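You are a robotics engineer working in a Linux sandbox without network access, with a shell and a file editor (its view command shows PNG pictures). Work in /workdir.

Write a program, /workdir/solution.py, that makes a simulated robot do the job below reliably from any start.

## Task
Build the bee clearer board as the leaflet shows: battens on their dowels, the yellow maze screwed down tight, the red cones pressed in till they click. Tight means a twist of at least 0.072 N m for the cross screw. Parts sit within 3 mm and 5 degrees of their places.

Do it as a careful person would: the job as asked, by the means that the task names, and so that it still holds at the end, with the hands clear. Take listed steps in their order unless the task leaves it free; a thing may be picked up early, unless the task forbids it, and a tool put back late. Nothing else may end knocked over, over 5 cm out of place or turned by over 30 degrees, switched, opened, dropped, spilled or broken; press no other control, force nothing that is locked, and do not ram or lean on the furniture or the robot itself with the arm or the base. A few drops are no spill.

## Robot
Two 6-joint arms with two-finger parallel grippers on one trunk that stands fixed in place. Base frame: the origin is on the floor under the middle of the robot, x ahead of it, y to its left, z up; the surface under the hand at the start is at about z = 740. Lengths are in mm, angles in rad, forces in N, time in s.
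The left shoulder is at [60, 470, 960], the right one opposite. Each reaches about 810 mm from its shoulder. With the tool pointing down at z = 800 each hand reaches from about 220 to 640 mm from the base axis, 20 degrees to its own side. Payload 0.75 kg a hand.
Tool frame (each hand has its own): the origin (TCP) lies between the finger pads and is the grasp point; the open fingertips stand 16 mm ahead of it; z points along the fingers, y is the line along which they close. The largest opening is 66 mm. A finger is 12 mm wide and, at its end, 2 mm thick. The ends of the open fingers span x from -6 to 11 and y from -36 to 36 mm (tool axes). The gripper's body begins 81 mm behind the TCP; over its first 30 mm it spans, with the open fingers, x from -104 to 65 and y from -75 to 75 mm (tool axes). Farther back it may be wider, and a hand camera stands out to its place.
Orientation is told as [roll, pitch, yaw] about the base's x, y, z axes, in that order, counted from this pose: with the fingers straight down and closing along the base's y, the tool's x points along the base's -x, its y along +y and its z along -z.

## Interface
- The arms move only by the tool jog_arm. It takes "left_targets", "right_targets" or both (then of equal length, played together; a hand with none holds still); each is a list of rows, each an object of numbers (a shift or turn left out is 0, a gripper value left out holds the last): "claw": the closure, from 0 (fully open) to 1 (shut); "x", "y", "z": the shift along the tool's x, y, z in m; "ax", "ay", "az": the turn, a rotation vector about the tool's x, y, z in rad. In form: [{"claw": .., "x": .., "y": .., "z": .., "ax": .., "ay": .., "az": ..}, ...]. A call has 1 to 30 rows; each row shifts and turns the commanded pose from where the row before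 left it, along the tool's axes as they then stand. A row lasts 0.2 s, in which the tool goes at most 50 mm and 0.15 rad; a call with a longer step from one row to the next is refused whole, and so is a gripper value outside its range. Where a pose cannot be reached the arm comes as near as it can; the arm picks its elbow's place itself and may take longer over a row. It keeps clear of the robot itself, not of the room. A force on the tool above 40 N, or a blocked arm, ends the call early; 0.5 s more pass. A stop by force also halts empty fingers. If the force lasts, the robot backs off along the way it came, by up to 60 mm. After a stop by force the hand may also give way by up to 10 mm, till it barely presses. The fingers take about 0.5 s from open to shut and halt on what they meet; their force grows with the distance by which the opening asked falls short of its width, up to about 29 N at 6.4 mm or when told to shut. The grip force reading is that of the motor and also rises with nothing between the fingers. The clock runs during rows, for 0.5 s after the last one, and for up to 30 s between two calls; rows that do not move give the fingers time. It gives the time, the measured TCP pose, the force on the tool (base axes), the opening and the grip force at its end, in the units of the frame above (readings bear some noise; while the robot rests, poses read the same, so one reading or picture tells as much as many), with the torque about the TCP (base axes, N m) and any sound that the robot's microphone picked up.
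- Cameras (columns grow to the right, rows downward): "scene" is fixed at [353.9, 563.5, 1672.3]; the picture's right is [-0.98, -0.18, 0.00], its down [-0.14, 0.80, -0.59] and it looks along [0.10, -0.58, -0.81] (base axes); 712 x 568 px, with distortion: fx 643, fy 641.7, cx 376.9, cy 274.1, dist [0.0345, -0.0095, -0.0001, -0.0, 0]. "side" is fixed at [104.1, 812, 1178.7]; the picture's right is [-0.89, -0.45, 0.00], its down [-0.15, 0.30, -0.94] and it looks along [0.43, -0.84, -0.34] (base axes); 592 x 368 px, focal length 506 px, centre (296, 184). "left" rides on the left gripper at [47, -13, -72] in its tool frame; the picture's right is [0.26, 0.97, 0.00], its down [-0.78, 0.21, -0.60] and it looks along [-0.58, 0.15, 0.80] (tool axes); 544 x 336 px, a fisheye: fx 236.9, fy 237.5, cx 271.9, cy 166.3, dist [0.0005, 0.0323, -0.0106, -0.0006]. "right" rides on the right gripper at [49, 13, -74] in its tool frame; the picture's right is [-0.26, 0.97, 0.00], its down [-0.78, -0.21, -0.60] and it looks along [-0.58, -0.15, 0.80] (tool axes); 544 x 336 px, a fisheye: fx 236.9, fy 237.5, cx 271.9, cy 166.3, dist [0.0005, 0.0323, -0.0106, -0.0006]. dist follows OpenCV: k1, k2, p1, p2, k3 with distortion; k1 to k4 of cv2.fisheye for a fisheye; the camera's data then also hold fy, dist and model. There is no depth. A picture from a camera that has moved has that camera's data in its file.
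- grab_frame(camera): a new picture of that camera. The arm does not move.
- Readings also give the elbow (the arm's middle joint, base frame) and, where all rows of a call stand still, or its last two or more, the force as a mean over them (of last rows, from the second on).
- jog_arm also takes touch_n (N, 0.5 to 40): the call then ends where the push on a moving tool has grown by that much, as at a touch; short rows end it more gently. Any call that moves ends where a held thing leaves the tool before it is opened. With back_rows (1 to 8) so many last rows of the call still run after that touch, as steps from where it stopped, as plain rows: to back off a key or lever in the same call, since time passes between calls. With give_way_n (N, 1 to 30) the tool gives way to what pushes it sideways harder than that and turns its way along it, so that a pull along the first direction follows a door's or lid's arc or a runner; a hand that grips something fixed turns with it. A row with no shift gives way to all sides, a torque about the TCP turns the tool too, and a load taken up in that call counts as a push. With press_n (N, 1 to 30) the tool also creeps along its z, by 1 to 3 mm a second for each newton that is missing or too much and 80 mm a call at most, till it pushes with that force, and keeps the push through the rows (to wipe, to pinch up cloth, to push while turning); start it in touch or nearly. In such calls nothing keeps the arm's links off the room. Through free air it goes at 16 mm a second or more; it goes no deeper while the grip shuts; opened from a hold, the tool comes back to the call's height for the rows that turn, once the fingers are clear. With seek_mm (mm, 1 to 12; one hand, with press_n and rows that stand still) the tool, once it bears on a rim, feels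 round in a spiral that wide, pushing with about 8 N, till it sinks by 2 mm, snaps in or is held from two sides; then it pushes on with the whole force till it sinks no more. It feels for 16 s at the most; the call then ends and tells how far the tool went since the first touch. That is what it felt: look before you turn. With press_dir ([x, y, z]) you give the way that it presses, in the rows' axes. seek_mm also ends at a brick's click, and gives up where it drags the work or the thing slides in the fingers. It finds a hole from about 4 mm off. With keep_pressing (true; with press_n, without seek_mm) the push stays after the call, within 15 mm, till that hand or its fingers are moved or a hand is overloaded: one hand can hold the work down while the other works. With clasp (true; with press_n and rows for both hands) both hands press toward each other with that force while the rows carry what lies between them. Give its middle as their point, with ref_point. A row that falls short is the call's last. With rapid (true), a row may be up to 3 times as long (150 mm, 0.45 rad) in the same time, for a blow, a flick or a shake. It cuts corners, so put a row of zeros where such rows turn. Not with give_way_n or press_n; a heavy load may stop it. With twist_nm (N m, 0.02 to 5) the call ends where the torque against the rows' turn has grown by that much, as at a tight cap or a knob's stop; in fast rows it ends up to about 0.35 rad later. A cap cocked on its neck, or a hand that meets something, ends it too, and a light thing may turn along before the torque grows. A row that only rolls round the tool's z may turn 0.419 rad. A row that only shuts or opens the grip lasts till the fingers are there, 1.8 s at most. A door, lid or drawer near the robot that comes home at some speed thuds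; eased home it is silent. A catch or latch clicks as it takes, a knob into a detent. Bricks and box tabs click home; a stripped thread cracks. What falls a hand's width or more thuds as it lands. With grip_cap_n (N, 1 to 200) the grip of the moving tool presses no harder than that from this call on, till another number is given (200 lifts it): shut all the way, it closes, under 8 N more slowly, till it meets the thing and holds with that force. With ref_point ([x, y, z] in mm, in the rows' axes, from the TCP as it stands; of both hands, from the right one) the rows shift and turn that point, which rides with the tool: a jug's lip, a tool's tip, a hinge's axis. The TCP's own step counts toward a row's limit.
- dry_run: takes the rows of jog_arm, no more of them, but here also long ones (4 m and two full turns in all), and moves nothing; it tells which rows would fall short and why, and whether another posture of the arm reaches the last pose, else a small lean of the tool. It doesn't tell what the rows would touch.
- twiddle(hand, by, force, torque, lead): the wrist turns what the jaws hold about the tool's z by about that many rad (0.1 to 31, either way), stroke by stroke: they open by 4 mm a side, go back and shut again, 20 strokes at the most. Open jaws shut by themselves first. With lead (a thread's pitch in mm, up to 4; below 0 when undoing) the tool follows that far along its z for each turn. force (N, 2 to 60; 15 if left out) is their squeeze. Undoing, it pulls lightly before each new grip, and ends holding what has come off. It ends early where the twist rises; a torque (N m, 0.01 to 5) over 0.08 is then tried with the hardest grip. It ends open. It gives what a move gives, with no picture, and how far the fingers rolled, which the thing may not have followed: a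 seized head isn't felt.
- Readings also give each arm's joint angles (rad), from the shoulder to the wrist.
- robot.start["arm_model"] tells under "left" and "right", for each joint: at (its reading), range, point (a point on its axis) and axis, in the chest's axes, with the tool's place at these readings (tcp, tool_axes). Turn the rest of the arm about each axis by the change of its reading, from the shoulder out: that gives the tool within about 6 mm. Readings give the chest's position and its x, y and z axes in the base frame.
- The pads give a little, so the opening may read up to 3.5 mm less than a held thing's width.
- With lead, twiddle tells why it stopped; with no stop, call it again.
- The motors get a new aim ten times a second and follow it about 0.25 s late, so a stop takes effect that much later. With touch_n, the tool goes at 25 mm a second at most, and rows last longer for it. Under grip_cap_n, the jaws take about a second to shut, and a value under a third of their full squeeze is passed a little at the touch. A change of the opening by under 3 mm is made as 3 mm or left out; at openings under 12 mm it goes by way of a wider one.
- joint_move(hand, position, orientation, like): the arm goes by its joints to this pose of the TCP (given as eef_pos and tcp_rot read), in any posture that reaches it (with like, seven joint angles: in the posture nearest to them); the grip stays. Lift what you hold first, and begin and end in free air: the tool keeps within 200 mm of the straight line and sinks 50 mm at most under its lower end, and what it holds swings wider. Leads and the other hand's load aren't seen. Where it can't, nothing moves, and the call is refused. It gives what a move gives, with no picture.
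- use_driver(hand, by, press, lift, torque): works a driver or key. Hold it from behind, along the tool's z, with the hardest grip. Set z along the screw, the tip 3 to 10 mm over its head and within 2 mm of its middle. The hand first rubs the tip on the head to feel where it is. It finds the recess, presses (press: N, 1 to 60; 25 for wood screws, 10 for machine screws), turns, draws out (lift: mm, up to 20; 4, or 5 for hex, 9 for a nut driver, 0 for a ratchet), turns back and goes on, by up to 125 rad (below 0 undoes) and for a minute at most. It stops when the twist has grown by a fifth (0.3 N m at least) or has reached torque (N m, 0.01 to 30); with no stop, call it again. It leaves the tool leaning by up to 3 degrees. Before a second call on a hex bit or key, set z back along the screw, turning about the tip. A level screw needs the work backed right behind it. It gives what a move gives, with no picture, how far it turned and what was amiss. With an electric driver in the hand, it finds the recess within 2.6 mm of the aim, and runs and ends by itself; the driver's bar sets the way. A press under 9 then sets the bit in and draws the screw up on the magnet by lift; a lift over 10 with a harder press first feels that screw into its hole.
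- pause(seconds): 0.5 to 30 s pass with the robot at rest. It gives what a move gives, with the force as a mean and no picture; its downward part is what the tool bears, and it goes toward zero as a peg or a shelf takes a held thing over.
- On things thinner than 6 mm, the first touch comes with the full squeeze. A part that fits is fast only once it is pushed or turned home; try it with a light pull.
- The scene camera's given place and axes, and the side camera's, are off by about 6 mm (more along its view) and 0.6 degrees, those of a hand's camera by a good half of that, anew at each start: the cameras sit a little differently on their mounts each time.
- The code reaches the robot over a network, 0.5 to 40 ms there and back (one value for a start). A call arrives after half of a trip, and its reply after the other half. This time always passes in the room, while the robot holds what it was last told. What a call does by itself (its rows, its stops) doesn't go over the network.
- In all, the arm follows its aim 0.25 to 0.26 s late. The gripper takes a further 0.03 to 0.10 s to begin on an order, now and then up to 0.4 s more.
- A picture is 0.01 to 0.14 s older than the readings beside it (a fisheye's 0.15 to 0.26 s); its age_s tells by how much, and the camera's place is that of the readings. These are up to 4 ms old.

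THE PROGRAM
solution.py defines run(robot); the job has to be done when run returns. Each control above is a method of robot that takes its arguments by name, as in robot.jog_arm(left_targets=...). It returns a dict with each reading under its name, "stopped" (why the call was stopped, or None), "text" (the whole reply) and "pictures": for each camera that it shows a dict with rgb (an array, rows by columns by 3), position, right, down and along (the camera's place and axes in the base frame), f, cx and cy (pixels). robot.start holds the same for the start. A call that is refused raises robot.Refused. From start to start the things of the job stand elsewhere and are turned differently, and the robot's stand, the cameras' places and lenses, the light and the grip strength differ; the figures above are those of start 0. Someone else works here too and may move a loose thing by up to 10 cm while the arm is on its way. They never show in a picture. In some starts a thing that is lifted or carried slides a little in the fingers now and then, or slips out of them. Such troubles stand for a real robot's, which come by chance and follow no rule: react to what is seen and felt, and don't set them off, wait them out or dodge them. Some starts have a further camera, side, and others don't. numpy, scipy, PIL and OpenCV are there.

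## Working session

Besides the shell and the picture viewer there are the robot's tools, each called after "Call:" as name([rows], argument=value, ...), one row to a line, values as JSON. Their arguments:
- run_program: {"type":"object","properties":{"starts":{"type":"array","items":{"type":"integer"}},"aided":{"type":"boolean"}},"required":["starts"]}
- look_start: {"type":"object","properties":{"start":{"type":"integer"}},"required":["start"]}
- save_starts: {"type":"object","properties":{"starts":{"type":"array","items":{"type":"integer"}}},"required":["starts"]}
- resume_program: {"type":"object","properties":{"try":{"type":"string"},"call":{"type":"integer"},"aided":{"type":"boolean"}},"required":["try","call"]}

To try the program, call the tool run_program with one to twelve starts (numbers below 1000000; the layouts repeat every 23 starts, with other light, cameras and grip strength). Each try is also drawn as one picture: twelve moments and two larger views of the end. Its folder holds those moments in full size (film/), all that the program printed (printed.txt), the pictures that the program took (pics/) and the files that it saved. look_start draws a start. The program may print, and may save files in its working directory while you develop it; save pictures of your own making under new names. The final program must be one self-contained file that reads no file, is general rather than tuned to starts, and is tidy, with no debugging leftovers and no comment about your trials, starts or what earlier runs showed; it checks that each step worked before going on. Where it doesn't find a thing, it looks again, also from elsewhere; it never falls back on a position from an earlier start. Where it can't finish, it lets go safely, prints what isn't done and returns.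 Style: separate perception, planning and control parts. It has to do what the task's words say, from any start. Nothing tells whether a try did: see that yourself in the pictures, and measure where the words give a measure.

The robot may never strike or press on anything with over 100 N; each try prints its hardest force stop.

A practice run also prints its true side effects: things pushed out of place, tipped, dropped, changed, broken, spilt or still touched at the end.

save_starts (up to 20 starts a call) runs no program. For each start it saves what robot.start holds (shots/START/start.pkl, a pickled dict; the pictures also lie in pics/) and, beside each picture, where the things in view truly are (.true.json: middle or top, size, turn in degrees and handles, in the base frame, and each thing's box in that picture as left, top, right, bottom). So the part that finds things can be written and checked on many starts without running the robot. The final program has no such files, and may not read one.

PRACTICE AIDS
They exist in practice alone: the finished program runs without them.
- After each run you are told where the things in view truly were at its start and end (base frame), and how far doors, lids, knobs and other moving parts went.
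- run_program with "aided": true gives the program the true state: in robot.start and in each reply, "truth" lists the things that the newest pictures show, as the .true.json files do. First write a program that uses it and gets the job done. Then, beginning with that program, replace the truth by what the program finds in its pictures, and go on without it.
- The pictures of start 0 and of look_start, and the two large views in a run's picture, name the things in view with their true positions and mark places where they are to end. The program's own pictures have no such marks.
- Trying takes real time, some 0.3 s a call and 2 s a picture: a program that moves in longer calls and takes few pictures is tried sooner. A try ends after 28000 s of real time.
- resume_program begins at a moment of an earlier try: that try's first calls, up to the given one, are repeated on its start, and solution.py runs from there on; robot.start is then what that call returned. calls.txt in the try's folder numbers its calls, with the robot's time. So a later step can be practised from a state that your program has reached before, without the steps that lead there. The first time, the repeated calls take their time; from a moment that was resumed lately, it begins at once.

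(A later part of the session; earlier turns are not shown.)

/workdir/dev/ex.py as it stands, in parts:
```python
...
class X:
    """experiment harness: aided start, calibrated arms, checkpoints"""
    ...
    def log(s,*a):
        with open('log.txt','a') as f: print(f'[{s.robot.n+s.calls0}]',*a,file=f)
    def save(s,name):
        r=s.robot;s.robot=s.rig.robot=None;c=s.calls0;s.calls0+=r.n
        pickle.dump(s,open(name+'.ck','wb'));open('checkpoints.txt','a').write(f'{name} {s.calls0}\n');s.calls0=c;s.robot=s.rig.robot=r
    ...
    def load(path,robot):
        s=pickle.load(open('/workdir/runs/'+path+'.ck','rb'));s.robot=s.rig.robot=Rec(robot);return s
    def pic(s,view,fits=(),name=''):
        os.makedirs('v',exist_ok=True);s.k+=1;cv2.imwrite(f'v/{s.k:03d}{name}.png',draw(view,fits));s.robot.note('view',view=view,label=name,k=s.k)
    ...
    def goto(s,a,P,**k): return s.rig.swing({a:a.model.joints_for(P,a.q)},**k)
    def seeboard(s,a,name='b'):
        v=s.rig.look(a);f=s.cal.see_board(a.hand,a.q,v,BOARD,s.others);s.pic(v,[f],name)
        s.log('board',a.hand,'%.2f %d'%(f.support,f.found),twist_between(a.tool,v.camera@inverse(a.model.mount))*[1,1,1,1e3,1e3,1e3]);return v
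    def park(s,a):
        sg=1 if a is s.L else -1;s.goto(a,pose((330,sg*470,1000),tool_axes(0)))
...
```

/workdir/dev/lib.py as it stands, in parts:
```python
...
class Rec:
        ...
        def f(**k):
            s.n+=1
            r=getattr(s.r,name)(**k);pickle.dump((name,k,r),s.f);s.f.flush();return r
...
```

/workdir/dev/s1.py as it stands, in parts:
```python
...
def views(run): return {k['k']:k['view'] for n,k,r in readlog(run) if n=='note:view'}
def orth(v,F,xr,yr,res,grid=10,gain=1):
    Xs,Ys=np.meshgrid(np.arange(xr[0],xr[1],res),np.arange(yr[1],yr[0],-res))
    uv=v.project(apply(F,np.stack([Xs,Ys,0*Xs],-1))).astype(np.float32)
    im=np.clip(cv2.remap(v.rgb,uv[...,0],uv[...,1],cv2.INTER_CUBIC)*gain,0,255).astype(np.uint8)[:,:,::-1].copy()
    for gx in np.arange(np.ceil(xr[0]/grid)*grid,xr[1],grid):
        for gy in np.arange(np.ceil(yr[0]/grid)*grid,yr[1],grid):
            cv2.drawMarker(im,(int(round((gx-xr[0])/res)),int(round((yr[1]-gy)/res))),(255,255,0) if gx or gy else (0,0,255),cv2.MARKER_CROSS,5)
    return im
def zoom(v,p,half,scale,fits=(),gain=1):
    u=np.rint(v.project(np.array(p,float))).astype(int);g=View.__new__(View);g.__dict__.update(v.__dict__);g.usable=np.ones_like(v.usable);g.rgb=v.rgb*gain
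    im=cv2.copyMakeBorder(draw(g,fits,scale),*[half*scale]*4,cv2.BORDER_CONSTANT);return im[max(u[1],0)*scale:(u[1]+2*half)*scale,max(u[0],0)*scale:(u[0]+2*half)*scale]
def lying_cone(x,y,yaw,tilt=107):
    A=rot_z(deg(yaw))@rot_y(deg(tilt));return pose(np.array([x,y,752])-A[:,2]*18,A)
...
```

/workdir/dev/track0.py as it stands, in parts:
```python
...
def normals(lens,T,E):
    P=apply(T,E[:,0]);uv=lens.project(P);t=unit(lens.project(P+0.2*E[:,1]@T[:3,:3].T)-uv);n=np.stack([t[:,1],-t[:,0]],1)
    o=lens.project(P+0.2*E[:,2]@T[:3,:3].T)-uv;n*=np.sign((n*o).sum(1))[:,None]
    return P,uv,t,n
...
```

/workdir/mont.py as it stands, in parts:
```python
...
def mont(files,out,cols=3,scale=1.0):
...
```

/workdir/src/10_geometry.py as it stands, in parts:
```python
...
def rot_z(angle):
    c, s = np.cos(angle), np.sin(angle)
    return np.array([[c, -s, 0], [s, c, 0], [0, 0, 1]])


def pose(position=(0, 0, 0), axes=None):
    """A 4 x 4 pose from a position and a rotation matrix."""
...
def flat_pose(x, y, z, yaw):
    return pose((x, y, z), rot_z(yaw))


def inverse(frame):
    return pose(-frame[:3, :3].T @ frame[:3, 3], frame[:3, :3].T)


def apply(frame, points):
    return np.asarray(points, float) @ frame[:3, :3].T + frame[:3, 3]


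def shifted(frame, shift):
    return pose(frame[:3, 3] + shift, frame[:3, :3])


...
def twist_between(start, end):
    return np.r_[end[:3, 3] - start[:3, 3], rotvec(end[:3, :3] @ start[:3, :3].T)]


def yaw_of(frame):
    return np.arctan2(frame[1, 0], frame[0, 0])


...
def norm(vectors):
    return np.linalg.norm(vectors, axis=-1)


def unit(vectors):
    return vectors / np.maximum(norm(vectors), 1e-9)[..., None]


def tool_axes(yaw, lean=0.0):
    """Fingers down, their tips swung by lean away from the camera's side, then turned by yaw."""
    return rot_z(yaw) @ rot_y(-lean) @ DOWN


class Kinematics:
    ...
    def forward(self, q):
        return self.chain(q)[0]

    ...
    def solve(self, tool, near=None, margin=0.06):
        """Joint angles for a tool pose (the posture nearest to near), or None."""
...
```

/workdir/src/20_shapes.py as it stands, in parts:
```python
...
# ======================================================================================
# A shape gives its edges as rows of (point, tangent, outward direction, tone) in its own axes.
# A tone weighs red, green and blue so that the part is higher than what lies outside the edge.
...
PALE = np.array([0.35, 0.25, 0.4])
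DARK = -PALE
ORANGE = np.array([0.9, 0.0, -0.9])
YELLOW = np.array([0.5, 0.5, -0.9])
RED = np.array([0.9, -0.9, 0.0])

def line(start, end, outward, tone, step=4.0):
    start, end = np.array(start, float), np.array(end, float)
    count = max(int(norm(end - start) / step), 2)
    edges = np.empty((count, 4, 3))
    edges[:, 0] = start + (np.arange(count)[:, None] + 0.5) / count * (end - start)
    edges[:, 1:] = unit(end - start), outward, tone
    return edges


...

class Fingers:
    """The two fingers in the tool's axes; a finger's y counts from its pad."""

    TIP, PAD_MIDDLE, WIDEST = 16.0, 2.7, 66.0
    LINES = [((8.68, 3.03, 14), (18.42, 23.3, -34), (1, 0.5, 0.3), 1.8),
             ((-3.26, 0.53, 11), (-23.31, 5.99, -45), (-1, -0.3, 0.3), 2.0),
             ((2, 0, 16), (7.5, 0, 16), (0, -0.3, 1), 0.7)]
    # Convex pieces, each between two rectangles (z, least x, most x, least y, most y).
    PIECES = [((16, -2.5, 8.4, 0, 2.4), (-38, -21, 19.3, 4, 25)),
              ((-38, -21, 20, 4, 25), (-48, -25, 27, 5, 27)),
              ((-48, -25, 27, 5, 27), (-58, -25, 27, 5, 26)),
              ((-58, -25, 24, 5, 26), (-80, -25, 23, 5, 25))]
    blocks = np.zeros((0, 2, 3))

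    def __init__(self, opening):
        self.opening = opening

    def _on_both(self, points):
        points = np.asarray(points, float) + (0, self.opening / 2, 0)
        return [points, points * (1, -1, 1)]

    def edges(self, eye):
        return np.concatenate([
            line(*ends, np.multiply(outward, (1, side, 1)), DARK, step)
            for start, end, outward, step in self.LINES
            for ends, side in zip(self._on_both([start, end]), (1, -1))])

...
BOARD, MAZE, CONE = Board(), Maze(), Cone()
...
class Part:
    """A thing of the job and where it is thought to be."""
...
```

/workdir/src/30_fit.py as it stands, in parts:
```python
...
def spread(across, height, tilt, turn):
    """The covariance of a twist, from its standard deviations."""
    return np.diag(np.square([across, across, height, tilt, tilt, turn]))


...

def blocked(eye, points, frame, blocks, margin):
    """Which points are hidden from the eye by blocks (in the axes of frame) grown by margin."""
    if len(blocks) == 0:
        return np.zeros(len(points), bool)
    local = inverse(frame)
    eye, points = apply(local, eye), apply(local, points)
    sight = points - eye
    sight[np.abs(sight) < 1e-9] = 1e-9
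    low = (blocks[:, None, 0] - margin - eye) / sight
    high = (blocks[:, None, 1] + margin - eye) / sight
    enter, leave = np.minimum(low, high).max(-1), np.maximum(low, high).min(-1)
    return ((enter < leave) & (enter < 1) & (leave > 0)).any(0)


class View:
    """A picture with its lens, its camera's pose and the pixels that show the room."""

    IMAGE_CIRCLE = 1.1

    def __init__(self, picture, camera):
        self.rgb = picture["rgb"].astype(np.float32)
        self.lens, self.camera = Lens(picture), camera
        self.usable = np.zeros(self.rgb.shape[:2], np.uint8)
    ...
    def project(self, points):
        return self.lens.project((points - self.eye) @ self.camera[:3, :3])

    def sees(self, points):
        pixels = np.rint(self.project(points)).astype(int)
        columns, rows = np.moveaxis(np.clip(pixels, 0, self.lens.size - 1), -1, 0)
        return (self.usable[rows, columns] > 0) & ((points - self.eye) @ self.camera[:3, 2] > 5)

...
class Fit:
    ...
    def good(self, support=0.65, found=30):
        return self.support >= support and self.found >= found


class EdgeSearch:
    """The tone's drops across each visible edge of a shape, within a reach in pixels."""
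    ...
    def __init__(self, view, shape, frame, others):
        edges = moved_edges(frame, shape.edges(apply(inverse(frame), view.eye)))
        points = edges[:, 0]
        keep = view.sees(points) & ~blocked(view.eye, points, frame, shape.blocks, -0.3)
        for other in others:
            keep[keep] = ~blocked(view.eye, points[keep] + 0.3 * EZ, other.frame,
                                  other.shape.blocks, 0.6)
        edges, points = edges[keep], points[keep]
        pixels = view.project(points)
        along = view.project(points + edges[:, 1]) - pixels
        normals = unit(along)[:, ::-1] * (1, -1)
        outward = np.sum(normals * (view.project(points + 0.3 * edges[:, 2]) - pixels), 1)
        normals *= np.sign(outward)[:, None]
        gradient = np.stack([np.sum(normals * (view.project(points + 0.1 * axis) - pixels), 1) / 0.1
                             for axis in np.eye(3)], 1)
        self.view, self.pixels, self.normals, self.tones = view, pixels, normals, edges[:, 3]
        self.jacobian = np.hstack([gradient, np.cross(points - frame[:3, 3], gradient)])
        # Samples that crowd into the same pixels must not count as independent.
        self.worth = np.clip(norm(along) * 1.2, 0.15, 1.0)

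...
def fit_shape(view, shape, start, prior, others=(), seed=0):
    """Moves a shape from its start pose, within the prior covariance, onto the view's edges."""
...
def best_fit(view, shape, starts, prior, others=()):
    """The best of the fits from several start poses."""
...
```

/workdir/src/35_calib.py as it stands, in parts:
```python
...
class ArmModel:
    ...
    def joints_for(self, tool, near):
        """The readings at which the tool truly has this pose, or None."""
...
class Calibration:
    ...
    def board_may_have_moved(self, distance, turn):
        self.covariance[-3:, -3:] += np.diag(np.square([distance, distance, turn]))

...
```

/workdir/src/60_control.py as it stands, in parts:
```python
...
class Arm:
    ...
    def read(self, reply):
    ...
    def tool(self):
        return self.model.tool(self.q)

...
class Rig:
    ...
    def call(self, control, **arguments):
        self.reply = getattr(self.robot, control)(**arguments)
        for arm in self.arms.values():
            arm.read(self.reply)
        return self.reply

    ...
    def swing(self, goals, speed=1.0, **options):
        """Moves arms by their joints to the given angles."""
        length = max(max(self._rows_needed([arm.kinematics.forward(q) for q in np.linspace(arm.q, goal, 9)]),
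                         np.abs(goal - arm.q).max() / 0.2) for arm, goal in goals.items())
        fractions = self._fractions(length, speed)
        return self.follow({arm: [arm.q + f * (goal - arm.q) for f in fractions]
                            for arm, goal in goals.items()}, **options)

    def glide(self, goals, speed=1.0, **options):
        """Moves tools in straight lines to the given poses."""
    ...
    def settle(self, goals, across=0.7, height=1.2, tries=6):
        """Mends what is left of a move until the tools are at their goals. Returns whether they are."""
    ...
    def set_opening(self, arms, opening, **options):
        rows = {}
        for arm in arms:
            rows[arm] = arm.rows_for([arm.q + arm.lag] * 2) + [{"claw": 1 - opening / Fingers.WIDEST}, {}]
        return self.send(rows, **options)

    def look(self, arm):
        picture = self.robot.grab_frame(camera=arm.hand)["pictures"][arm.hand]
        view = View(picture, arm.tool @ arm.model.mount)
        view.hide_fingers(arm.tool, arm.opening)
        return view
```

View /workdir/v/a.png

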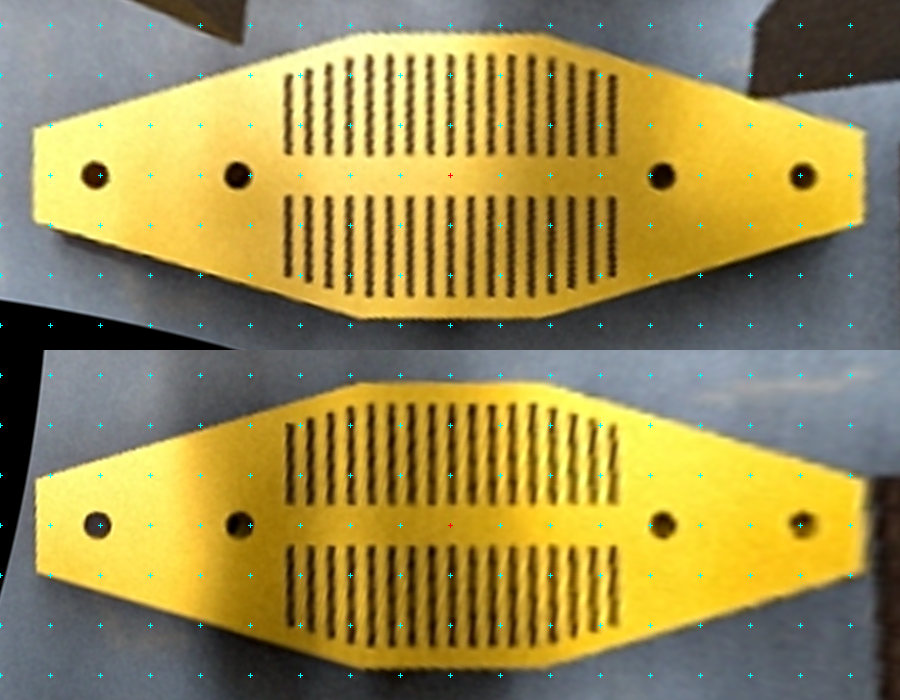

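View /workdir/v/b.png

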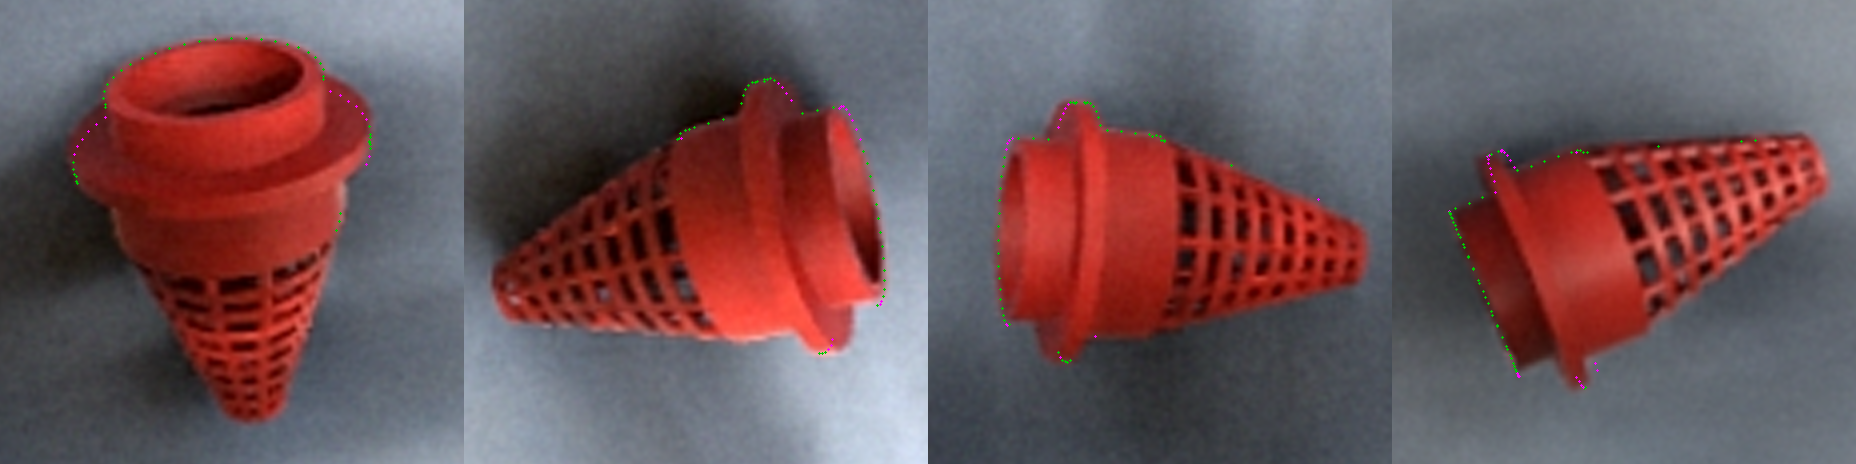

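```bash
cd /workdir && python - <<'EOF'
s=open('src/20_shapes.py').read()
head=s[:s.index('def line(')].replace("# A shape gives its edges as rows of (point, tangent, outward direction, tone) in its own axes.","# A shape gives the edges that an eye sees as rows of (point, span, outward direction, tone) in\n# its own axes, and blocks that tell what it hides.")
tail=s[s.index('class Fingers:'):]
mid='''def line(start, end, outward, tone, step=3.0, weight=1.0):
    start, end = np.array(start, float), np.array(end, float)
    count = max(int(norm(end - start) / step), 2)
    edges = np.empty((count, 4, 3))
    edges[:, 0] = start + (np.arange(count)[:, None] + 0.5) / count * (end - start)
    edges[:, 1:] = weight * (end - start) / count, outward, tone
    return edges


def ring(centre, radius, side, tone, count=20, weight=1.0):
    """A level circle: side is 1 round a disc and -1 round a hole."""
    angles = np.arange(count) * 2 * np.pi / count
    radial = np.stack([np.cos(angles), np.sin(angles), 0 * angles], 1)
    spans = np.cross(EZ, radial) * weight * 2 * np.pi * radius / count
    return np.stack([centre + radius * radial, spans, side * radial, np.tile(tone, (count, 1))], 1)


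def wall(start, end, bottom, top, eye, tone, step=3.0):
    """The edges of an upright face whose outside is on the right of the way from start to end."""
    outward = np.cross(unit(np.array([*end, 0.0]) - (*start, 0)), EZ)
    if (eye - (*start, 0)) @ outward <= 0:
        return line((*start, top), (*end, top), outward, tone, step)
    return np.concatenate([line((*start, z), (*end, z), outward - EZ, tone, step, 0.4)
                           for z in (bottom, top)])


def sides(corners):
    return zip(corners, corners[1:] + corners[:1])


def rectangle(half_length, half_width):
    return [(half_length, -half_width), (half_length, half_width),
            (-half_length, half_width), (-half_length, -half_width)]


def blocked(eye, points, blocks, margin):
    """Which points are hidden from the eye by blocks that are grown by margin."""
    sight = points - eye
    sight[np.abs(sight) < 1e-9] = 1e-9
    low = (blocks[:, None, 0] - margin - eye) / sight
    high = (blocks[:, None, 1] + margin - eye) / sight
    enter, leave = np.minimum(low, high).max(-1), np.maximum(low, high).min(-1)
    return ((enter < leave) & (enter < 1) & (leave > 0)).any(0)


def moved_edges(frame, edges):
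    result = edges.copy()
    result[:, :3] = edges[:, :3] @ frame[:3, :3].T
    result[:, 0] += frame[:3, 3]
    return result


def turned_silhouette(sections, eye, tone, step=2.0, foot=(0, 0, 0)):
    """The silhouette of a turned body, made of sections (z0, radius0, z1, radius1)."""
    eye = eye - foot
    towards, distance = unit(eye * [1, 1, 0]), max(norm(eye[:2]), 1e-6)
    pieces = []
    for z0, r0, z1, r1 in sections:
        slope = (r1 - r0) / (z1 - z0)
        grazing = (r0 + slope * (eye[2] - z0)) / distance
        for side in (1, -1) if abs(grazing) < 1 else ():
            radial = rot_z(side * np.arccos(grazing)) @ towards
            pieces.append(line(r0 * radial + z0 * EZ, r1 * radial + z1 * EZ,
                               radial - slope * EZ, tone, step))
        for z, radius in ((z0, r0), (z1, r1)):
            rim = ring(z * EZ, radius, 1, tone, int(max(12, 2 * np.pi * radius / step)))
            rim[:, 2] = unit(np.cross(rim[:, 1], rim[:, 0] - eye))
            centre = (z0 + z1) / 2 * EZ
            rim[:, 2] *= np.sign(np.sum(rim[:, 2] * (rim[:, 0] - centre), 1))[:, None]
            pieces.append(rim)
    edges = np.concatenate(pieces)
    sight = edges[:, 0] + 0.3 * unit(edges[:, 2]) - eye
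    rise, clear = np.where(np.abs(sight[:, 2]) < 1e-6, 1e-6, sight[:, 2]), True
    for z0, r0, z1, r1 in sections:
        first, last = np.clip(np.sort([(z0 - eye[2]) / rise, (z1 - eye[2]) / rise], axis=0), 0.5, 1.5)
        along = eye + np.linspace(first, last, 30)[..., None] * sight
        inside = norm(along[..., :2]) < r0 + (r1 - r0) / (z1 - z0) * (along[..., 2] - z0)
        clear &= ~(inside.any(0) & (last > first))
    return moved_edges(pose(foot), edges[clear])


def turned_blocks(sections):
    return np.array([[(-r, -r, z0), (r, r, z1)] for z0, r0, z1, r1 in sections
                     for r in [0.45 * (r0 + r1)]])


class Board:
    """Origin in the middle of the top face, x along the length."""

    name = "board"
    HALF, THICK = np.array([260.0, 105.0]), 9.0
    DOWEL, DOWEL_HEIGHT = np.array([250.0, 95.0]), 17.0
    PEG, PEG_HEIGHT, INSERT = 42.0, 8.0, 70.0
    CONE_HOLES = [(x, y) for x in (170.0, -170.0) for y in (38.0, -38.0)]

    def __init__(self):
        self.dowels = [np.array([sx * self.DOWEL[0], sy * self.DOWEL[1], 0])
                       for sx in (1, -1) for sy in (1, -1)]
        self.pegs = [side * self.PEG * EX for side in (1, -1)]
        self.flat = np.concatenate(
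            [wall(a, b, 0, 0, np.zeros(3), PALE, 4) for a, b in sides(rectangle(*self.HALF))]
            + [ring(np.zeros(3), 14.0, -1, PALE)]
            + [ring(np.array([x, y, 0]), 13.0, -1, PALE) for x, y in self.CONE_HOLES]
            + [ring(side * self.INSERT * EX, 5.0, 1, -EZ, 12) for side in (1, -1)])
        self.blocks = np.array(
            [[(*-self.HALF, -self.THICK), (*self.HALF, 0)]]
            + [[at - (3, 3, 0), at + (3, 3, self.DOWEL_HEIGHT)] for at in self.dowels]
            + [[at - (2.5, 2.5, 0), at + (2.5, 2.5, self.PEG_HEIGHT)] for at in self.pegs])

    def edges(self, eye):
        return self.flat[~blocked(eye, self.flat[:, 0], self.blocks[1:], 0.5)]


class Batten:
    """Origin in the middle of the underside, x along the length; each end is halved."""

    WIDTH, HEIGHT, LAP, HOLE = 20.0, 18.0, 20.4, 3.5

    def __init__(self, name, length, laps_below):
        self.name, self.half, self.pitch = name, length / 2, length / 2 - 10
        self.shoulder, w, h = self.half - self.LAP, self.WIDTH / 2, self.HEIGHT
        self.lap = (0, h / 2) if laps_below else (h / 2, h)
        self.holes = np.array([(side * self.pitch, 0, self.lap[0]) for side in (1, -1)])
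        self.blocks = np.array([[(-self.shoulder, -w, 0), (self.shoulder, w, h)],
                                [(self.shoulder, -w, self.lap[0]), (self.half, w, self.lap[1])],
                                [(-self.half, -w, self.lap[0]), (-self.shoulder, w, self.lap[1])]])

    def _one_half(self, eye):
        w, s, e = self.WIDTH / 2, self.shoulder, self.half
        lap = [(s, -w), (e, -w), (e, w), (s, w)]
        return np.concatenate(
            [wall(a, b, *self.lap, eye, ORANGE, 2) for a, b in zip(lap, lap[1:])]
            + [wall(a, b, 0, self.HEIGHT, eye, ORANGE, 4) for a, b in (((0, -w), (s, -w)), ((s, w), (0, w)))]
            + [ring(np.array([self.pitch, 0, self.lap[1]]), self.HOLE, -1, ORANGE, 14, 1.5)])

    def edges(self, eye):
        turn = pose(axes=rot_z(np.pi))
        edges = np.concatenate([self._one_half(eye), moved_edges(turn, self._one_half(apply(turn, eye)))])
        return edges[~blocked(eye, edges[:, 0], self.blocks, -0.3)]


class Maze:
    """Origin in the middle of the underside, x along the length."""

    name = "maze"
    HEIGHT, PEG_HOLE, SCREW_HOLE = 10.0, 2.8, 2.8
    CORNERS = [(82, -9), (82, 9), (18, 28), (-18, 28), (-82, 9), (-82, -9), (-18, -28), (18, -28)]

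    def __init__(self):
        self.holes = np.array([side * Board.PEG * EX for side in (1, -1)])
        self.rings = [ring(np.array([side * x, 0, self.HEIGHT]), radius, -1, YELLOW, 12, 2)
                      for side in (1, -1)
                      for x, radius in ((Board.PEG, self.PEG_HOLE), (Board.INSERT, self.SCREW_HOLE))]
        self.blocks = np.array([[(-x, -y, 0), (x, y, self.HEIGHT)]
                                for x, y in ((82, 12), (68, 17), (50, 23), (30, 28))], float)

    def edges(self, eye):
        return np.concatenate([wall(a, b, 0, self.HEIGHT, eye, YELLOW) for a, b in sides(self.CORNERS)]
                              + self.rings)


class Cone:
    """Origin in the middle of the flange's underside, z towards the tip."""

    name = "cone"
    COLLAR, FLANGE, BAND, TIP = 8.0, 2.0, 12.0, 44.0
    SECTIONS = [(-COLLAR, 12.8, 0, 12.8), (0, 18.0, FLANGE, 18.0), (FLANGE, 14.5, BAND, 14.0),
                (BAND, 13.5, 28, 9.0), (28, 9.0, TIP, 4.5)]
    blocks = turned_blocks(SECTIONS)

    def edges(self, eye):
        return turned_silhouette(self.SECTIONS, eye, RED)


'''
open('src/20_shapes.py','w').write(head+mid+tail)
s=open('src/30_fit.py').read()
s=s[:s.index('def blocked(')]+s[s.index('class View:'):]
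s=s.replace("""        keep = view.sees(points) & ~blocked(view.eye, points, frame, shape.blocks, -0.3)
        for other in others:
            keep[keep] = ~blocked(view.eye, points[keep] + 0.3 * EZ, other.frame,
                                  other.shape.blocks, 0.6)
""","""        keep = view.sees(points)
        for other in others:
            local = inverse(other.frame)
            keep[keep] = ~blocked(apply(local, view.eye), apply(local, points[keep] + 0.3 * EZ),
                                  other.shape.blocks, 0.6)
""")
s=s.replace("along = view.project(points + edges[:, 1]) - pixels","along = (view.project(points + 0.1 * edges[:, 1]) - pixels) / 0.1")
s=s.replace("self.worth = np.clip(norm(along) * 1.2, 0.15, 1.0)","self.worth = np.minimum(norm(along) / 4, 1.5)")
open('src/30_fit.py','w').write(s)
s=open('src/20_shapes.py').read()
s=s.replace("    blocks = np.zeros((0, 2, 3))\n","")
s=s.replace("line((*start, z), (*end, z), outward - EZ, tone, step, 0.4)","line((*start, z), (*end, z), outward, tone, step, 0.4)")
s=s.replace("line(*ends, np.multiply(outward, (1, side, 1)), DARK, step)","line(*ends, np.multiply(outward, (1, side, 1)), DARK, step)")
open('src/20_shapes.py','w').write(s)
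EOF
cat > dev/s2.py <<'EOF'
from s1 import *
from scipy.optimize import least_squares
V=views('008_start0')
def refine(make,p,obs,prior,iters=3):
    """obs: list of (view,frame). Linearised joint fit of params and per-view pose."""
    p=np.array(p,float)
    for it in range(iters):
        H=np.eye(len(p))*1e-2;g=np.zeros(len(p));sup=[]
        for i,(v,F) in enumerate(obs):
            sh=make(p);f=fit_shape(v,sh,F,prior if it==0 else prior/4);obs[i]=(v,f.frame);sup.append(round(f.support,2))
            s=f.search;w=s.worth*f.on_edge/0.55**2;D=[]
            for j in range(len(p)):
                q=p.copy();q[j]+=0.3;s2=EdgeSearch(v,make(q),f.frame,());s1=EdgeSearch(v,sh,f.frame,())
                def off(t):
                    d=t.pixels[None]-s.pixels[:,None];c=norm(d)+50*(1-s.normals@t.normals.T);k=c.argmin(1);return np.sum(d[np.arange(len(k)),k]*s.normals,1)
                D.append(np.clip((off(s2)-off(s1))/0.3,-4,4))
            D=np.array(D).T;J=s.jacobian;A=np.linalg.inv(J.T*w@J+np.linalg.inv(prior));W=np.diag(w)-(J.T*w).T@A@(J.T*w)
            H+=D.T@W@D;g+=D.T@W@f.offsets
        p=p+np.linalg.solve(H,g);print(p,'+-',np.sqrt(np.diag(np.linalg.inv(H))),sup)
    return p,obs
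if __name__=='__main__':
    def mc(p):
        c=Cone();c.SECTIONS=[(-p[0],p[1],0,p[1]),(0,p[2],p[3],p[2]),(p[3],p[4],p[5],p[6]),(p[5],p[7],52-p[0],p[8])];return c
    obs=[]
    for k,c,a in ((11,(408,-451),-7),(12,(408,-451),-7),(13,(408,-451),-7),(14,(408,-451),-7),(32,(451,293),98),(33,(451,293),98)):
        obs.append((V[k],fit_shape(V[k],CONE,lying_cone(*c,a),spread(3,1.5,0.03,0.1)).frame))
    p,obs=refine(mc,[8,12.8,18,2.5,14.5,13,14,13.5,4.5],obs,spread(1,1,0.02,0.03),4)
    ims=[zoom(v,apply(F,(0,0,14)),58,4,[fit_shape(v,mc(p),F,spread(.3,.3,.01,.01))]) for v,F in obs[:3]+obs[4:5]];mont(ims,'v/b.png',4,1)
    for v,F in obs: print(apply(F,(0,0,26-p[0])),F[:3,3],np.degrees(np.arccos(F[2,2])),np.degrees(np.arctan2(F[1,2],F[0,2])))
    def mm(p):
        m=Maze();m.CORNERS=[(p[0],-p[1]),(p[0],p[1]),(p[2],p[3]),(-p[2],p[3]),(-p[0],p[1]),(-p[0],-p[1]),(-p[2],-p[3]),(p[2],-p[3])];m.PEG_HOLE,m.SCREW_HOLE=p[4:6];m.__init__();return m
    p,obs=refine(mm,[82,9,18,28,2.8,2.8],[(V[k],flat_pose(557,-446,740,deg(-1.3))) for k in (18,19,20)],spread(1,1,0.004,0.01));print([F[:3,3] for v,F in obs])
    def mb(p):
        b=Batten('l',520.,True);b.WIDTH,b.HOLE,b.LAP=p;b.__init__('l',520.,True);return b
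    p,obs=refine(mb,[20,3.5,20.4],[(V[k],flat_pose(403,-122,740,deg(-91))) for k in (15,16,17)],spread(2,0.7,0.002,0.01));print([F[:3,3] for v,F in obs])
    def ms(p):
        b=Batten('l',210.,False);b.WIDTH,b.HOLE,b.LAP=p;b.__init__('l',210.,False);return b
    p,obs=refine(ms,[20,3.5,20.4],[(V[k],flat_pose(579,189,740,deg(-12))) for k in (29,30,31)],spread(2,0.7,0.004,0.02));print([F[:3,3] for v,F in obs])
EOF
export OMP_NUM_THREADS=1; python dev/s2.py
```

```text
[ 7.7  12.44 17.81  2.37 14.63 13.38 13.92 13.6   4.62] +- [0.21 0.07 0.07 0.56 0.15 0.29 0.06 0.07 0.07] [np.float64(0.81), np.float64(0.79), np.float64(0.8), np.float64(0.81), np.float64(0.8), np.float64(0.81)]
[ 7.21 12.42 17.78  2.22 14.71 13.58 13.91 13.69  4.67] +- [0.17 0.06 0.07 0.2  0.12 0.25 0.05 0.06 0.07] [np.float64(0.92), np.float64(0.84), np.float64(0.86), np.float64(0.86), np.float64(0.84), np.float64(0.85)]
[ 6.83 12.41 17.83  1.97 14.73 13.48 13.97 13.81  4.68] +- [0.13 0.06 0.06 0.18 0.12 0.22 0.05 0.07 0.07] [np.float64(0.9), np.float64(0.87), np.float64(0.87), np.float64(0.91), np.float64(0.92), np.float64(0.92)]
[ 6.6  12.39 17.87  1.92 14.66 13.29 14.08 13.96  4.67] +- [0.11 0.06 0.06 0.16 0.12 0.23 0.05 0.08 0.07] [np.float64(0.91), np.float64(0.94), np.float64(0.93), np.float64(0.97), np.float64(0.96), np.float64(0.95)]
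[ 407.74 -451.17  752.68] [ 389.22 -449.02  758.05] 106.05606910599842 -6.61998434667126
[ 407.89 -451.19  752.77] [ 389.49 -449.04  758.53] 107.26744663877227 -6.640187657223728
[ 407.49 -451.45  752.36] [ 389.   -449.29  757.84] 106.42293655058272 -6.664554258548954
[ 407.85 -451.44  752.81] [ 389.36 -449.32  758.3 ] 106.44854541656314 -6.561304009980896
[453.66 291.93 751.3 ] [456.13 273.42 756.58] 105.76790351860076 97.5826033497336
[453.55 292.26 752.46] [455.89 273.8  757.97] 106.4776229365711 97.23425947496793
[82.08  9.09 18.08 28.04  2.51  2.43] +- [0.09 0.05 0.19 0.05 0.04 0.04] [np.float64(1.0), np.float64(0.99), np.float64(1.0)]
[82.09  9.09 18.08 28.05  2.5   2.44] +- [0.1  0.05 0.19 0.05 0.04 0.05] [np.float64(1.0), np.float64(1.0), np.float64(1.0)]
[82.09  9.09 18.08 28.04  2.51  2.44] +- [0.1  0.05 0.19 0.05 0.04 0.05] [np.float64(1.0), np.float64(1.0), np.float64(1.0)]
[array([ 556.67, -446.08,  740.29]), array([ 556.81, -445.92,  740.21]), array([ 556.6 , -446.59,  740.37])]
[20.03  3.22 20.47] +- [0.09 0.05 2.75] [np.float64(0.91), np.float64(0.97), np.float64(1.0)]
[20.01  3.19 20.61] +- [0.09 0.05 3.29] [np.float64(0.93), np.float64(0.98), np.float64(1.0)]
[20.    3.19 20.82] +- [0.09 0.05 3.46] [np.float64(0.93), np.float64(0.98), np.float64(1.0)]
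[array([ 403.  , -122.23,  739.53]), array([ 402.94, -121.86,  740.57]), array([ 402.83, -122.41,  740.02])]
[20.04  3.16 20.31] +- [ 0.07  0.05 10.  ] [np.float64(0.96), np.float64(1.0), np.float64(0.95)]
[20.04  3.15 18.37] +- [0.07 0.05 9.18] [np.float64(0.98), np.float64(1.0), np.float64(0.95)]
[20.04  3.15 18.29] +- [0.07 0.05 9.99] [np.float64(0.98), np.float64(0.99), np.float64(0.96)]
[array([579.67, 187.89, 740.44]), array([580.02, 187.58, 739.43]), array([579.64, 188.79, 740.3 ])]
```

View /workdir/v/b.png

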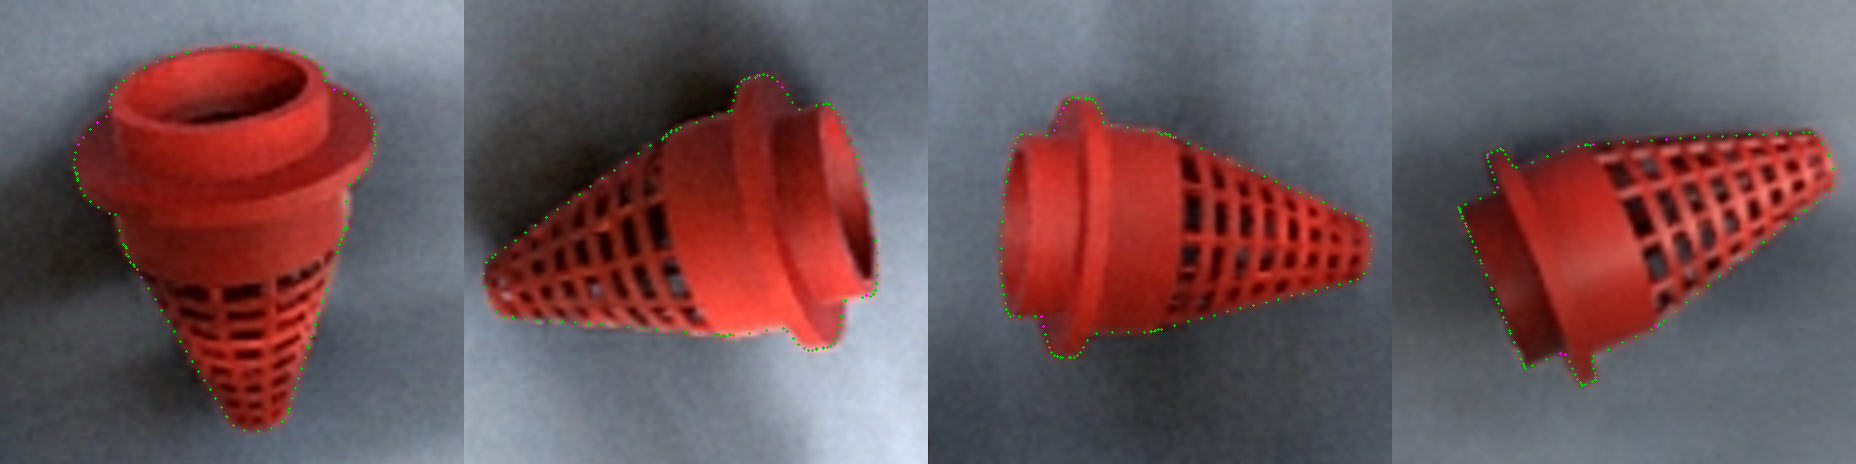

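```bash
cd /workdir && sed -i 's/COLLAR, FLANGE, BAND, TIP = 8.0, 2.0, 12.0, 44.0/COLLAR, FLANGE, BAND, TIP = 6.2, 2.0, 13.3, 45.8/; s/SECTIONS = \[(-COLLAR, 12.8, 0, 12.8), (0, 18.0, FLANGE, 18.0), (FLANGE, 14.5, BAND, 14.0),/SECTIONS = [(-COLLAR, 12.4, 0, 12.4), (0, 17.9, FLANGE, 17.9), (FLANGE, 14.7, BAND, 14.1),/; s/(BAND, 13.5, 28, 9.0), (28, 9.0, TIP, 4.5)\]/(BAND, 14.0, 30, 9.2), (30, 9.2, TIP, 4.7)]/; s/WIDTH, HEIGHT, LAP, HOLE = 20.0, 18.0, 20.4, 3.5/WIDTH, HEIGHT, LAP, HOLE = 20.0, 18.0, 20.4, 3.2/; s/HEIGHT, PEG_HOLE, SCREW_HOLE = 10.0, 2.8, 2.8/HEIGHT, PEG_HOLE, SCREW_HOLE = 10.0, 2.5, 2.45/' src/20_shapes.py && cat > dev/s3.py <<'EOF'
from s1 import *
V=views('008_start0');x=pickle.load(open('runs/008_start0/ondowels.ck','rb'));B=x.board.frame
def upright(v,p):
    d=unit((p-v.eye)*[1,1,0]);return pose(p,np.array([np.cross(d,EZ),EZ,-d]).T)
ims=[]
for k,pt in ((21,(-250,-95,0)),(24,(-250,-95,0)),(12,(-250,95,0)),(14,(-250,95,0)),(27,(-42,0,0)),(28,(-42,0,0))):
    v=V[k];p=apply(B,pt);ims.append(orth(v,upright(v,p),(-10,10),(-8,26),0.08,5))
    print(k,np.degrees(np.arctan2(v.eye[2]-p[2],norm((v.eye-p)[:2]))),norm(v.eye-p))
mont(ims,'v/a.png',6,1)
ims=[orth(V[k],flat_pose(667,-436,752,deg(-90)),(-50,50),(-25,25),0.125,10,1.8) for k in (21,22,23,24)]
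mont(ims,'v/b.png',2,1)
EOF
python dev/s3.py
```

```text
21 59.93241052913514 133.09442349622327
24 58.02948771620113 145.1054159744442
12 46.86990918872906 173.817325010848
14 37.60218010615769 205.64445101371052
27 68.68716918625444 121.23710532603995
28 60.996920424266705 127.79167202344905
```

View /workdir/v/a.png

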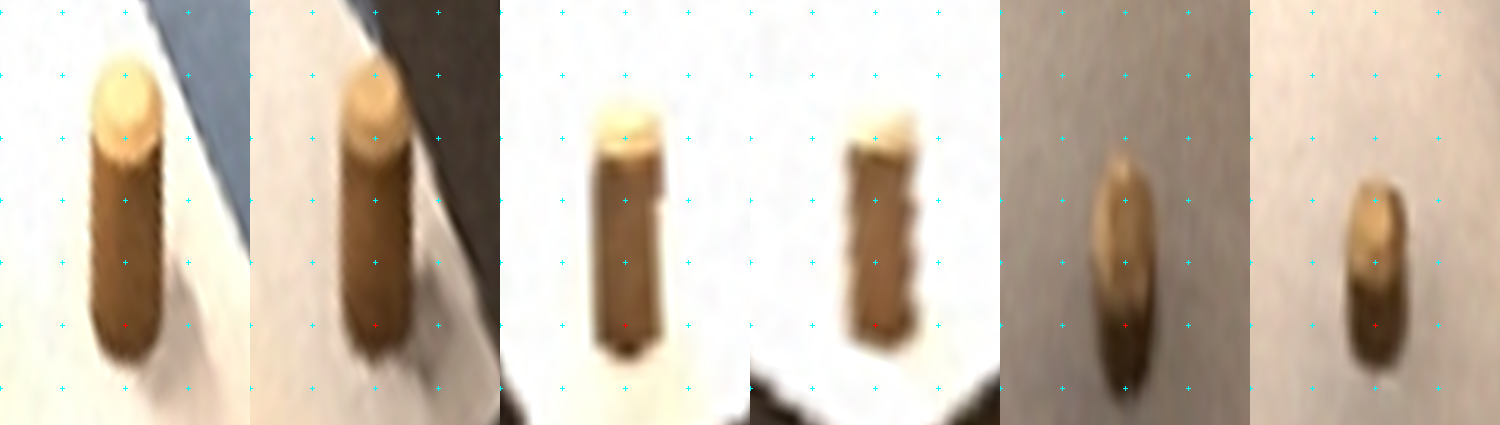

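View /workdir/v/b.png

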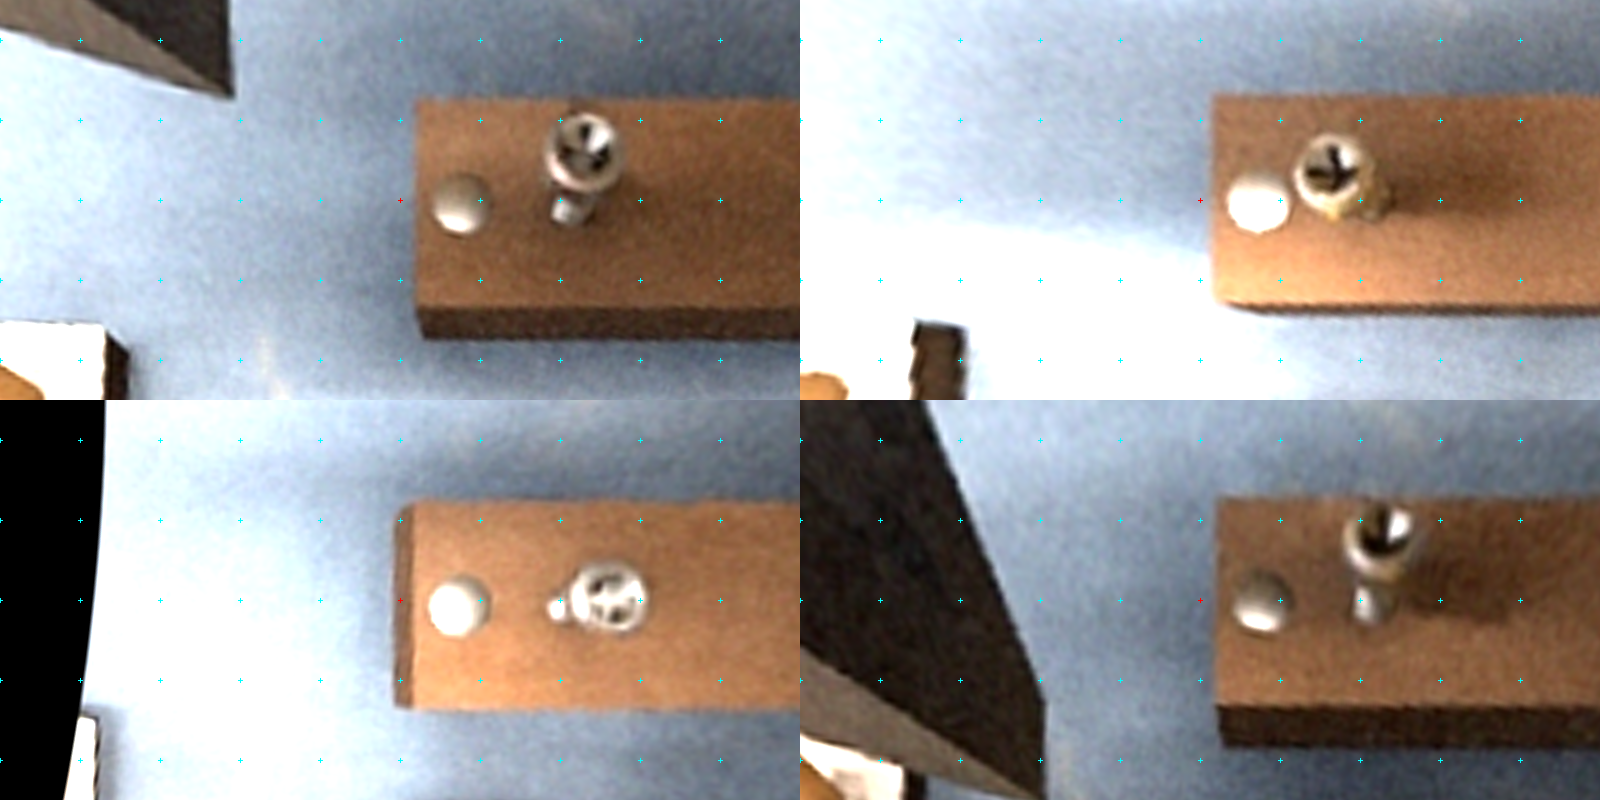

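```bash
cd /workdir && sed -i 's/PEG, PEG_HEIGHT, INSERT = 42.0, 8.0, 70.0/PEG, PEG_HEIGHT, INSERT = 42.0, 7.0, 70.0/' src/20_shapes.py && cat >> dev/ex.py <<'EOF'
    def text(s):
        r=s.rig.reply;return ' | '.join(l for l in r['text'].split('\n') if not l.startswith(('left_','right_','chest','time_s')))
    def resync(s,a):
        a.aim=a.q.copy();c=a.kinematics.forward(a.aim);e=Rotation.from_matrix(c[:3,:3]@DOWN.T).as_euler('xyz')
        s.rig.call('joint_move',hand=a.hand,position=list(c[:3,3]),orientation=list(e))
    def seepart(s,a,part,prior,name,others=(),v=None):
        v=v or s.rig.look(a);f=best_fit(v,part.shape,[part.frame]*3,prior,others);s.pic(v,[f],name)
        s.log(name,'%.2f %d'%(f.support,f.found),twist_between(part.frame,f.frame)*[1,1,1,1e3,1e3,1e3])
        if f.good(0.6,15): part.frame=f.frame
        return v
EOF
cat > solution.py <<'EOF'
import sys;sys.path.insert(0,'/workdir/dev')
from ex import *
def run(robot):
    x=X.load('008_start0/ondowels',robot);rig=x.rig;L,R=x.L,x.R
    rig.glide({a:shifted(a.tool,(-90,0,0)) for a in (L,R)},speed=0.3,free=False)
    x.board.frame=shifted(x.board.frame,(-90,0,0));x.cal.board_may_have_moved(3,0.01)
    rig.set_opening([L,R],20);rig.glide({a:shifted(a.tool,(0,0,60)) for a in (L,R)})
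    rig.set_opening([L,R],66);x.seeboard(L);x.seeboard(R);x.park(L)
    a=R;maze=Part(MAZE,flat_pose(557,-446,740,deg(-1)))
    G=maze.frame@pose((2.7,0,18),tool_axes(0))
    x.goto(a,shifted(G,(0,0,45)));x.seepart(a,maze,spread(3,1,0.004,0.03),'maze')
    G=flat_pose(*maze.frame[:3,3],yaw_of(maze.frame))@pose((2.7,0,18),tool_axes(0))
    rig.glide({a:shifted(G,(0,0,14))});rig.settle({a:shifted(G,(0,0,14))});rig.glide({a:G});x.log('at',twist_between(a.tool,G))
    rig.set_opening([a],0);x.log(a.opening,x.text());grip=inverse(a.tool)@maze.frame
    rig.glide({a:shifted(a.tool,(0,0,45))});maze.frame=a.tool@grip;x.seepart(a,maze,spread(2,2,0.02,0.03),'held');grip=inverse(a.tool)@maze.frame
    x.log('grip',grip[:3,3])
    def goal(h): return x.board.frame@pose((0,0,h))@inverse(grip)
    rig.glide({a:goal(40)});x.save('overboard')
    for h in (20,11):
        rig.glide({a:goal(h)});maze.frame=a.tool@grip;x.others=[maze];x.seepart(a,maze,spread(1,1,0.01,0.01),'held');grip=inverse(a.tool)@maze.frame;x.seeboard(a)
    def where(): return twist_between(pose(),inverse(x.board.frame)@a.tool@grip)*[1,1,1,1e3,1e3,1e3]
    x.log(rig.settle({a:goal(10)}),where());x.save('hover')
    for h in (5,2,-1,-4,-8,-12):
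        d=twist_between(a.tool,goal(h));rig.swing({a:a.model.joints_for(goal(h),a.q)},free=False);x.log(h,where(),a.force,x.text())
    maze.frame=a.tool@grip;x.seepart(a,maze,spread(1,1,0.01,0.01),'held');x.seeboard(a)
    rig.swing({a:a.q},free=False);rig.set_opening([a],66);rig.glide({a:shifted(a.tool,(0,0,45))});x.seeboard(a);x.seepart(a,maze,spread(2,2,0.02,0.03),'placed')
    x.log(twist_between(pose(),inverse(x.board.frame)@maze.frame));x.maze=maze;x.save('maze')
EOF
```

```text
(no output)
```

Call:
resume_program(try="008_start0", call=111, aided=true)

```text
start 0: the program ran to its end; ended at 217 s after 36 calls; force stops 0; side effects: none; picture: runs/009_start0/film.png
truly, at the start (base frame, mm): clearer board middle [553.0, -135.0, 753.0], turned -91.0 degrees; long batten middle [347.0, -143.0, 749.0], turned -86.0 degrees; short batten middle [579.0, 189.0, 749.0], turned -12.0 degrees; long batten middle [403.0, -122.0, 749.0], turned -91.0 degrees; short batten middle [654.0, 297.0, 749.0], turned -173.0 degrees; escape maze middle [557.0, -446.0, 745.0], turned -1.0 degrees; escape cone middle [334.0, 197.0, 752.0], turned 156.0 degrees; escape cone middle [451.0, 293.0, 752.0], turned 133.0 degrees; escape cone middle [408.0, -451.0, 752.0], turned -42.0 degrees; escape cone middle [350.0, -530.0, 752.0], turned -74.0 degrees; stubby screwdriver middle [524.0, -548.0, 756.0], turned 31.0 degrees
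truly, at the end (base frame, mm): clearer board middle [464.0, -134.0, 753.0], turned -91.0 degrees; long batten middle [327.0, -143.0, 749.0], turned -91.0 degrees; short batten middle [579.0, 189.0, 749.0], turned -12.0 degrees; long batten middle [347.0, -121.0, 749.0], turned -91.0 degrees; short batten middle [654.0, 297.0, 749.0], turned -173.0 degrees; escape maze middle [465.0, -134.0, 754.0], turned 89.0 degrees; escape cone middle [334.0, 197.0, 752.0], turned 156.0 degrees; escape cone middle [451.0, 293.0, 752.0], turned 133.0 degrees; escape cone middle [408.0, -451.0, 752.0], turned -42.0 degrees; escape cone middle [350.0, -530.0, 752.0], turned -74.0 degrees; roof board middle [505.0, 685.0, 845.0], turned -30.0 degrees; nest board middle [505.0, 685.0, 829.0], turned -30.0 degrees; nest board middle [505.0, 685.0, 814.0], turned -30.0 degrees; scrap tray middle [545.0, 450.0, 751.0], turned -90.0 degrees; moldy nest board middle [505.0, 685.0, 799.0], turned -30.0 degrees; nest board middle [505.0, 685.0, 784.0], turned -30.0 degrees
```

```bash
cd /workdir && cat runs/009_start0/log.txt runs/009_start0/checkpoints.txt
```

```text
[116] board left 1.00 216 [-0.04 -0.01 -0.13 -0.06  0.35 -0.02]
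[117] board right 0.92 204 [ 0.04 -0.03  0.01  0.34  0.04  0.24]
[120] maze 1.00 149 [-0.43 -0.33  0.44 -0.98  4.05 -6.97]
[122] at [ 0.1  -0.67  0.11 -0.   -0.    0.  ]
[123] 54.9 right joints allow a turn about the tool's z of: [2.967, -3.142]
[125] held 0.96 140 [-0.42 -0.13 -0.14 -3.18 -1.27  1.42]
[125] grip [ 2.37 -0.15 18.23]
[128] held 0.99 145 [ 0.03  0.13 -0.02 -0.82  0.22 -0.39]
[129] board right 1.00 146 [ 0.01  0.   -0.16  0.4  -0.67  0.43]
[131] held 0.96 142 [-0.04 -0.05 -0.06  0.14  4.64  0.72]
[132] board right 1.00 141 [-0.02 -0.01 -0.13  0.71 -0.7   0.41]
[134] True [ 0.26 -0.16 10.76  1.58 -3.29 -0.81]
[135] 5 [ 0.16  0.32  4.68 -2.6  -1.46 -1.76] [-0.2 -1.6  1.6] right joints allow a turn about the tool's z of: [3.84, -2.094]
[136] 2 [ 0.22  0.21  1.65 -2.04  0.03 -1.34] [-4.3 -1.2  1.4] right joints allow a turn about the tool's z of: [3.84, -2.094]
[137] -1 [ 0.09  0.32 -0.17 -0.65  0.67 -1.51] [-4.1 -3.   3.5] right joints allow a turn about the tool's z of: [3.84, -2.094]
[138] -4 [ 0.3  -0.07 -0.07 -1.72  0.39 -1.37] [-5.7 -3.2  6.3] right joints allow a turn about the tool's z of: [3.84, -2.094]
[139] -8 [ 0.88 -0.7  -0.17 -4.3  -3.04 -0.73] [-3.  -0.8 11.3] right joints allow a turn about the tool's z of: [3.84, -2.094]
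[140] -12 [ 1.47 -1.15 -0.73 -6.18 -5.64  1.1 ] [-3.4 -3.5 17.7] right joints allow a turn about the tool's z of: [3.84, -2.094]
[141] held 0.95 137 [-0.08  0.16  0.35 -9.98  5.39 -0.34]
[142] board right 1.00 134 [-0.24 -0.1   0.15 -0.04 -0.04 -0.3 ]
[146] board right 1.00 156 [-0.22 -0.   -0.18  0.23  0.31  0.5 ]
[147] placed 1.00 150 [-0.21 -0.58  0.26  2.17  5.49 -1.74]
[147] [ 1.03 -0.81 -0.12  0.    0.   -0.  ]
overboard 126
hover 134
maze 147
```

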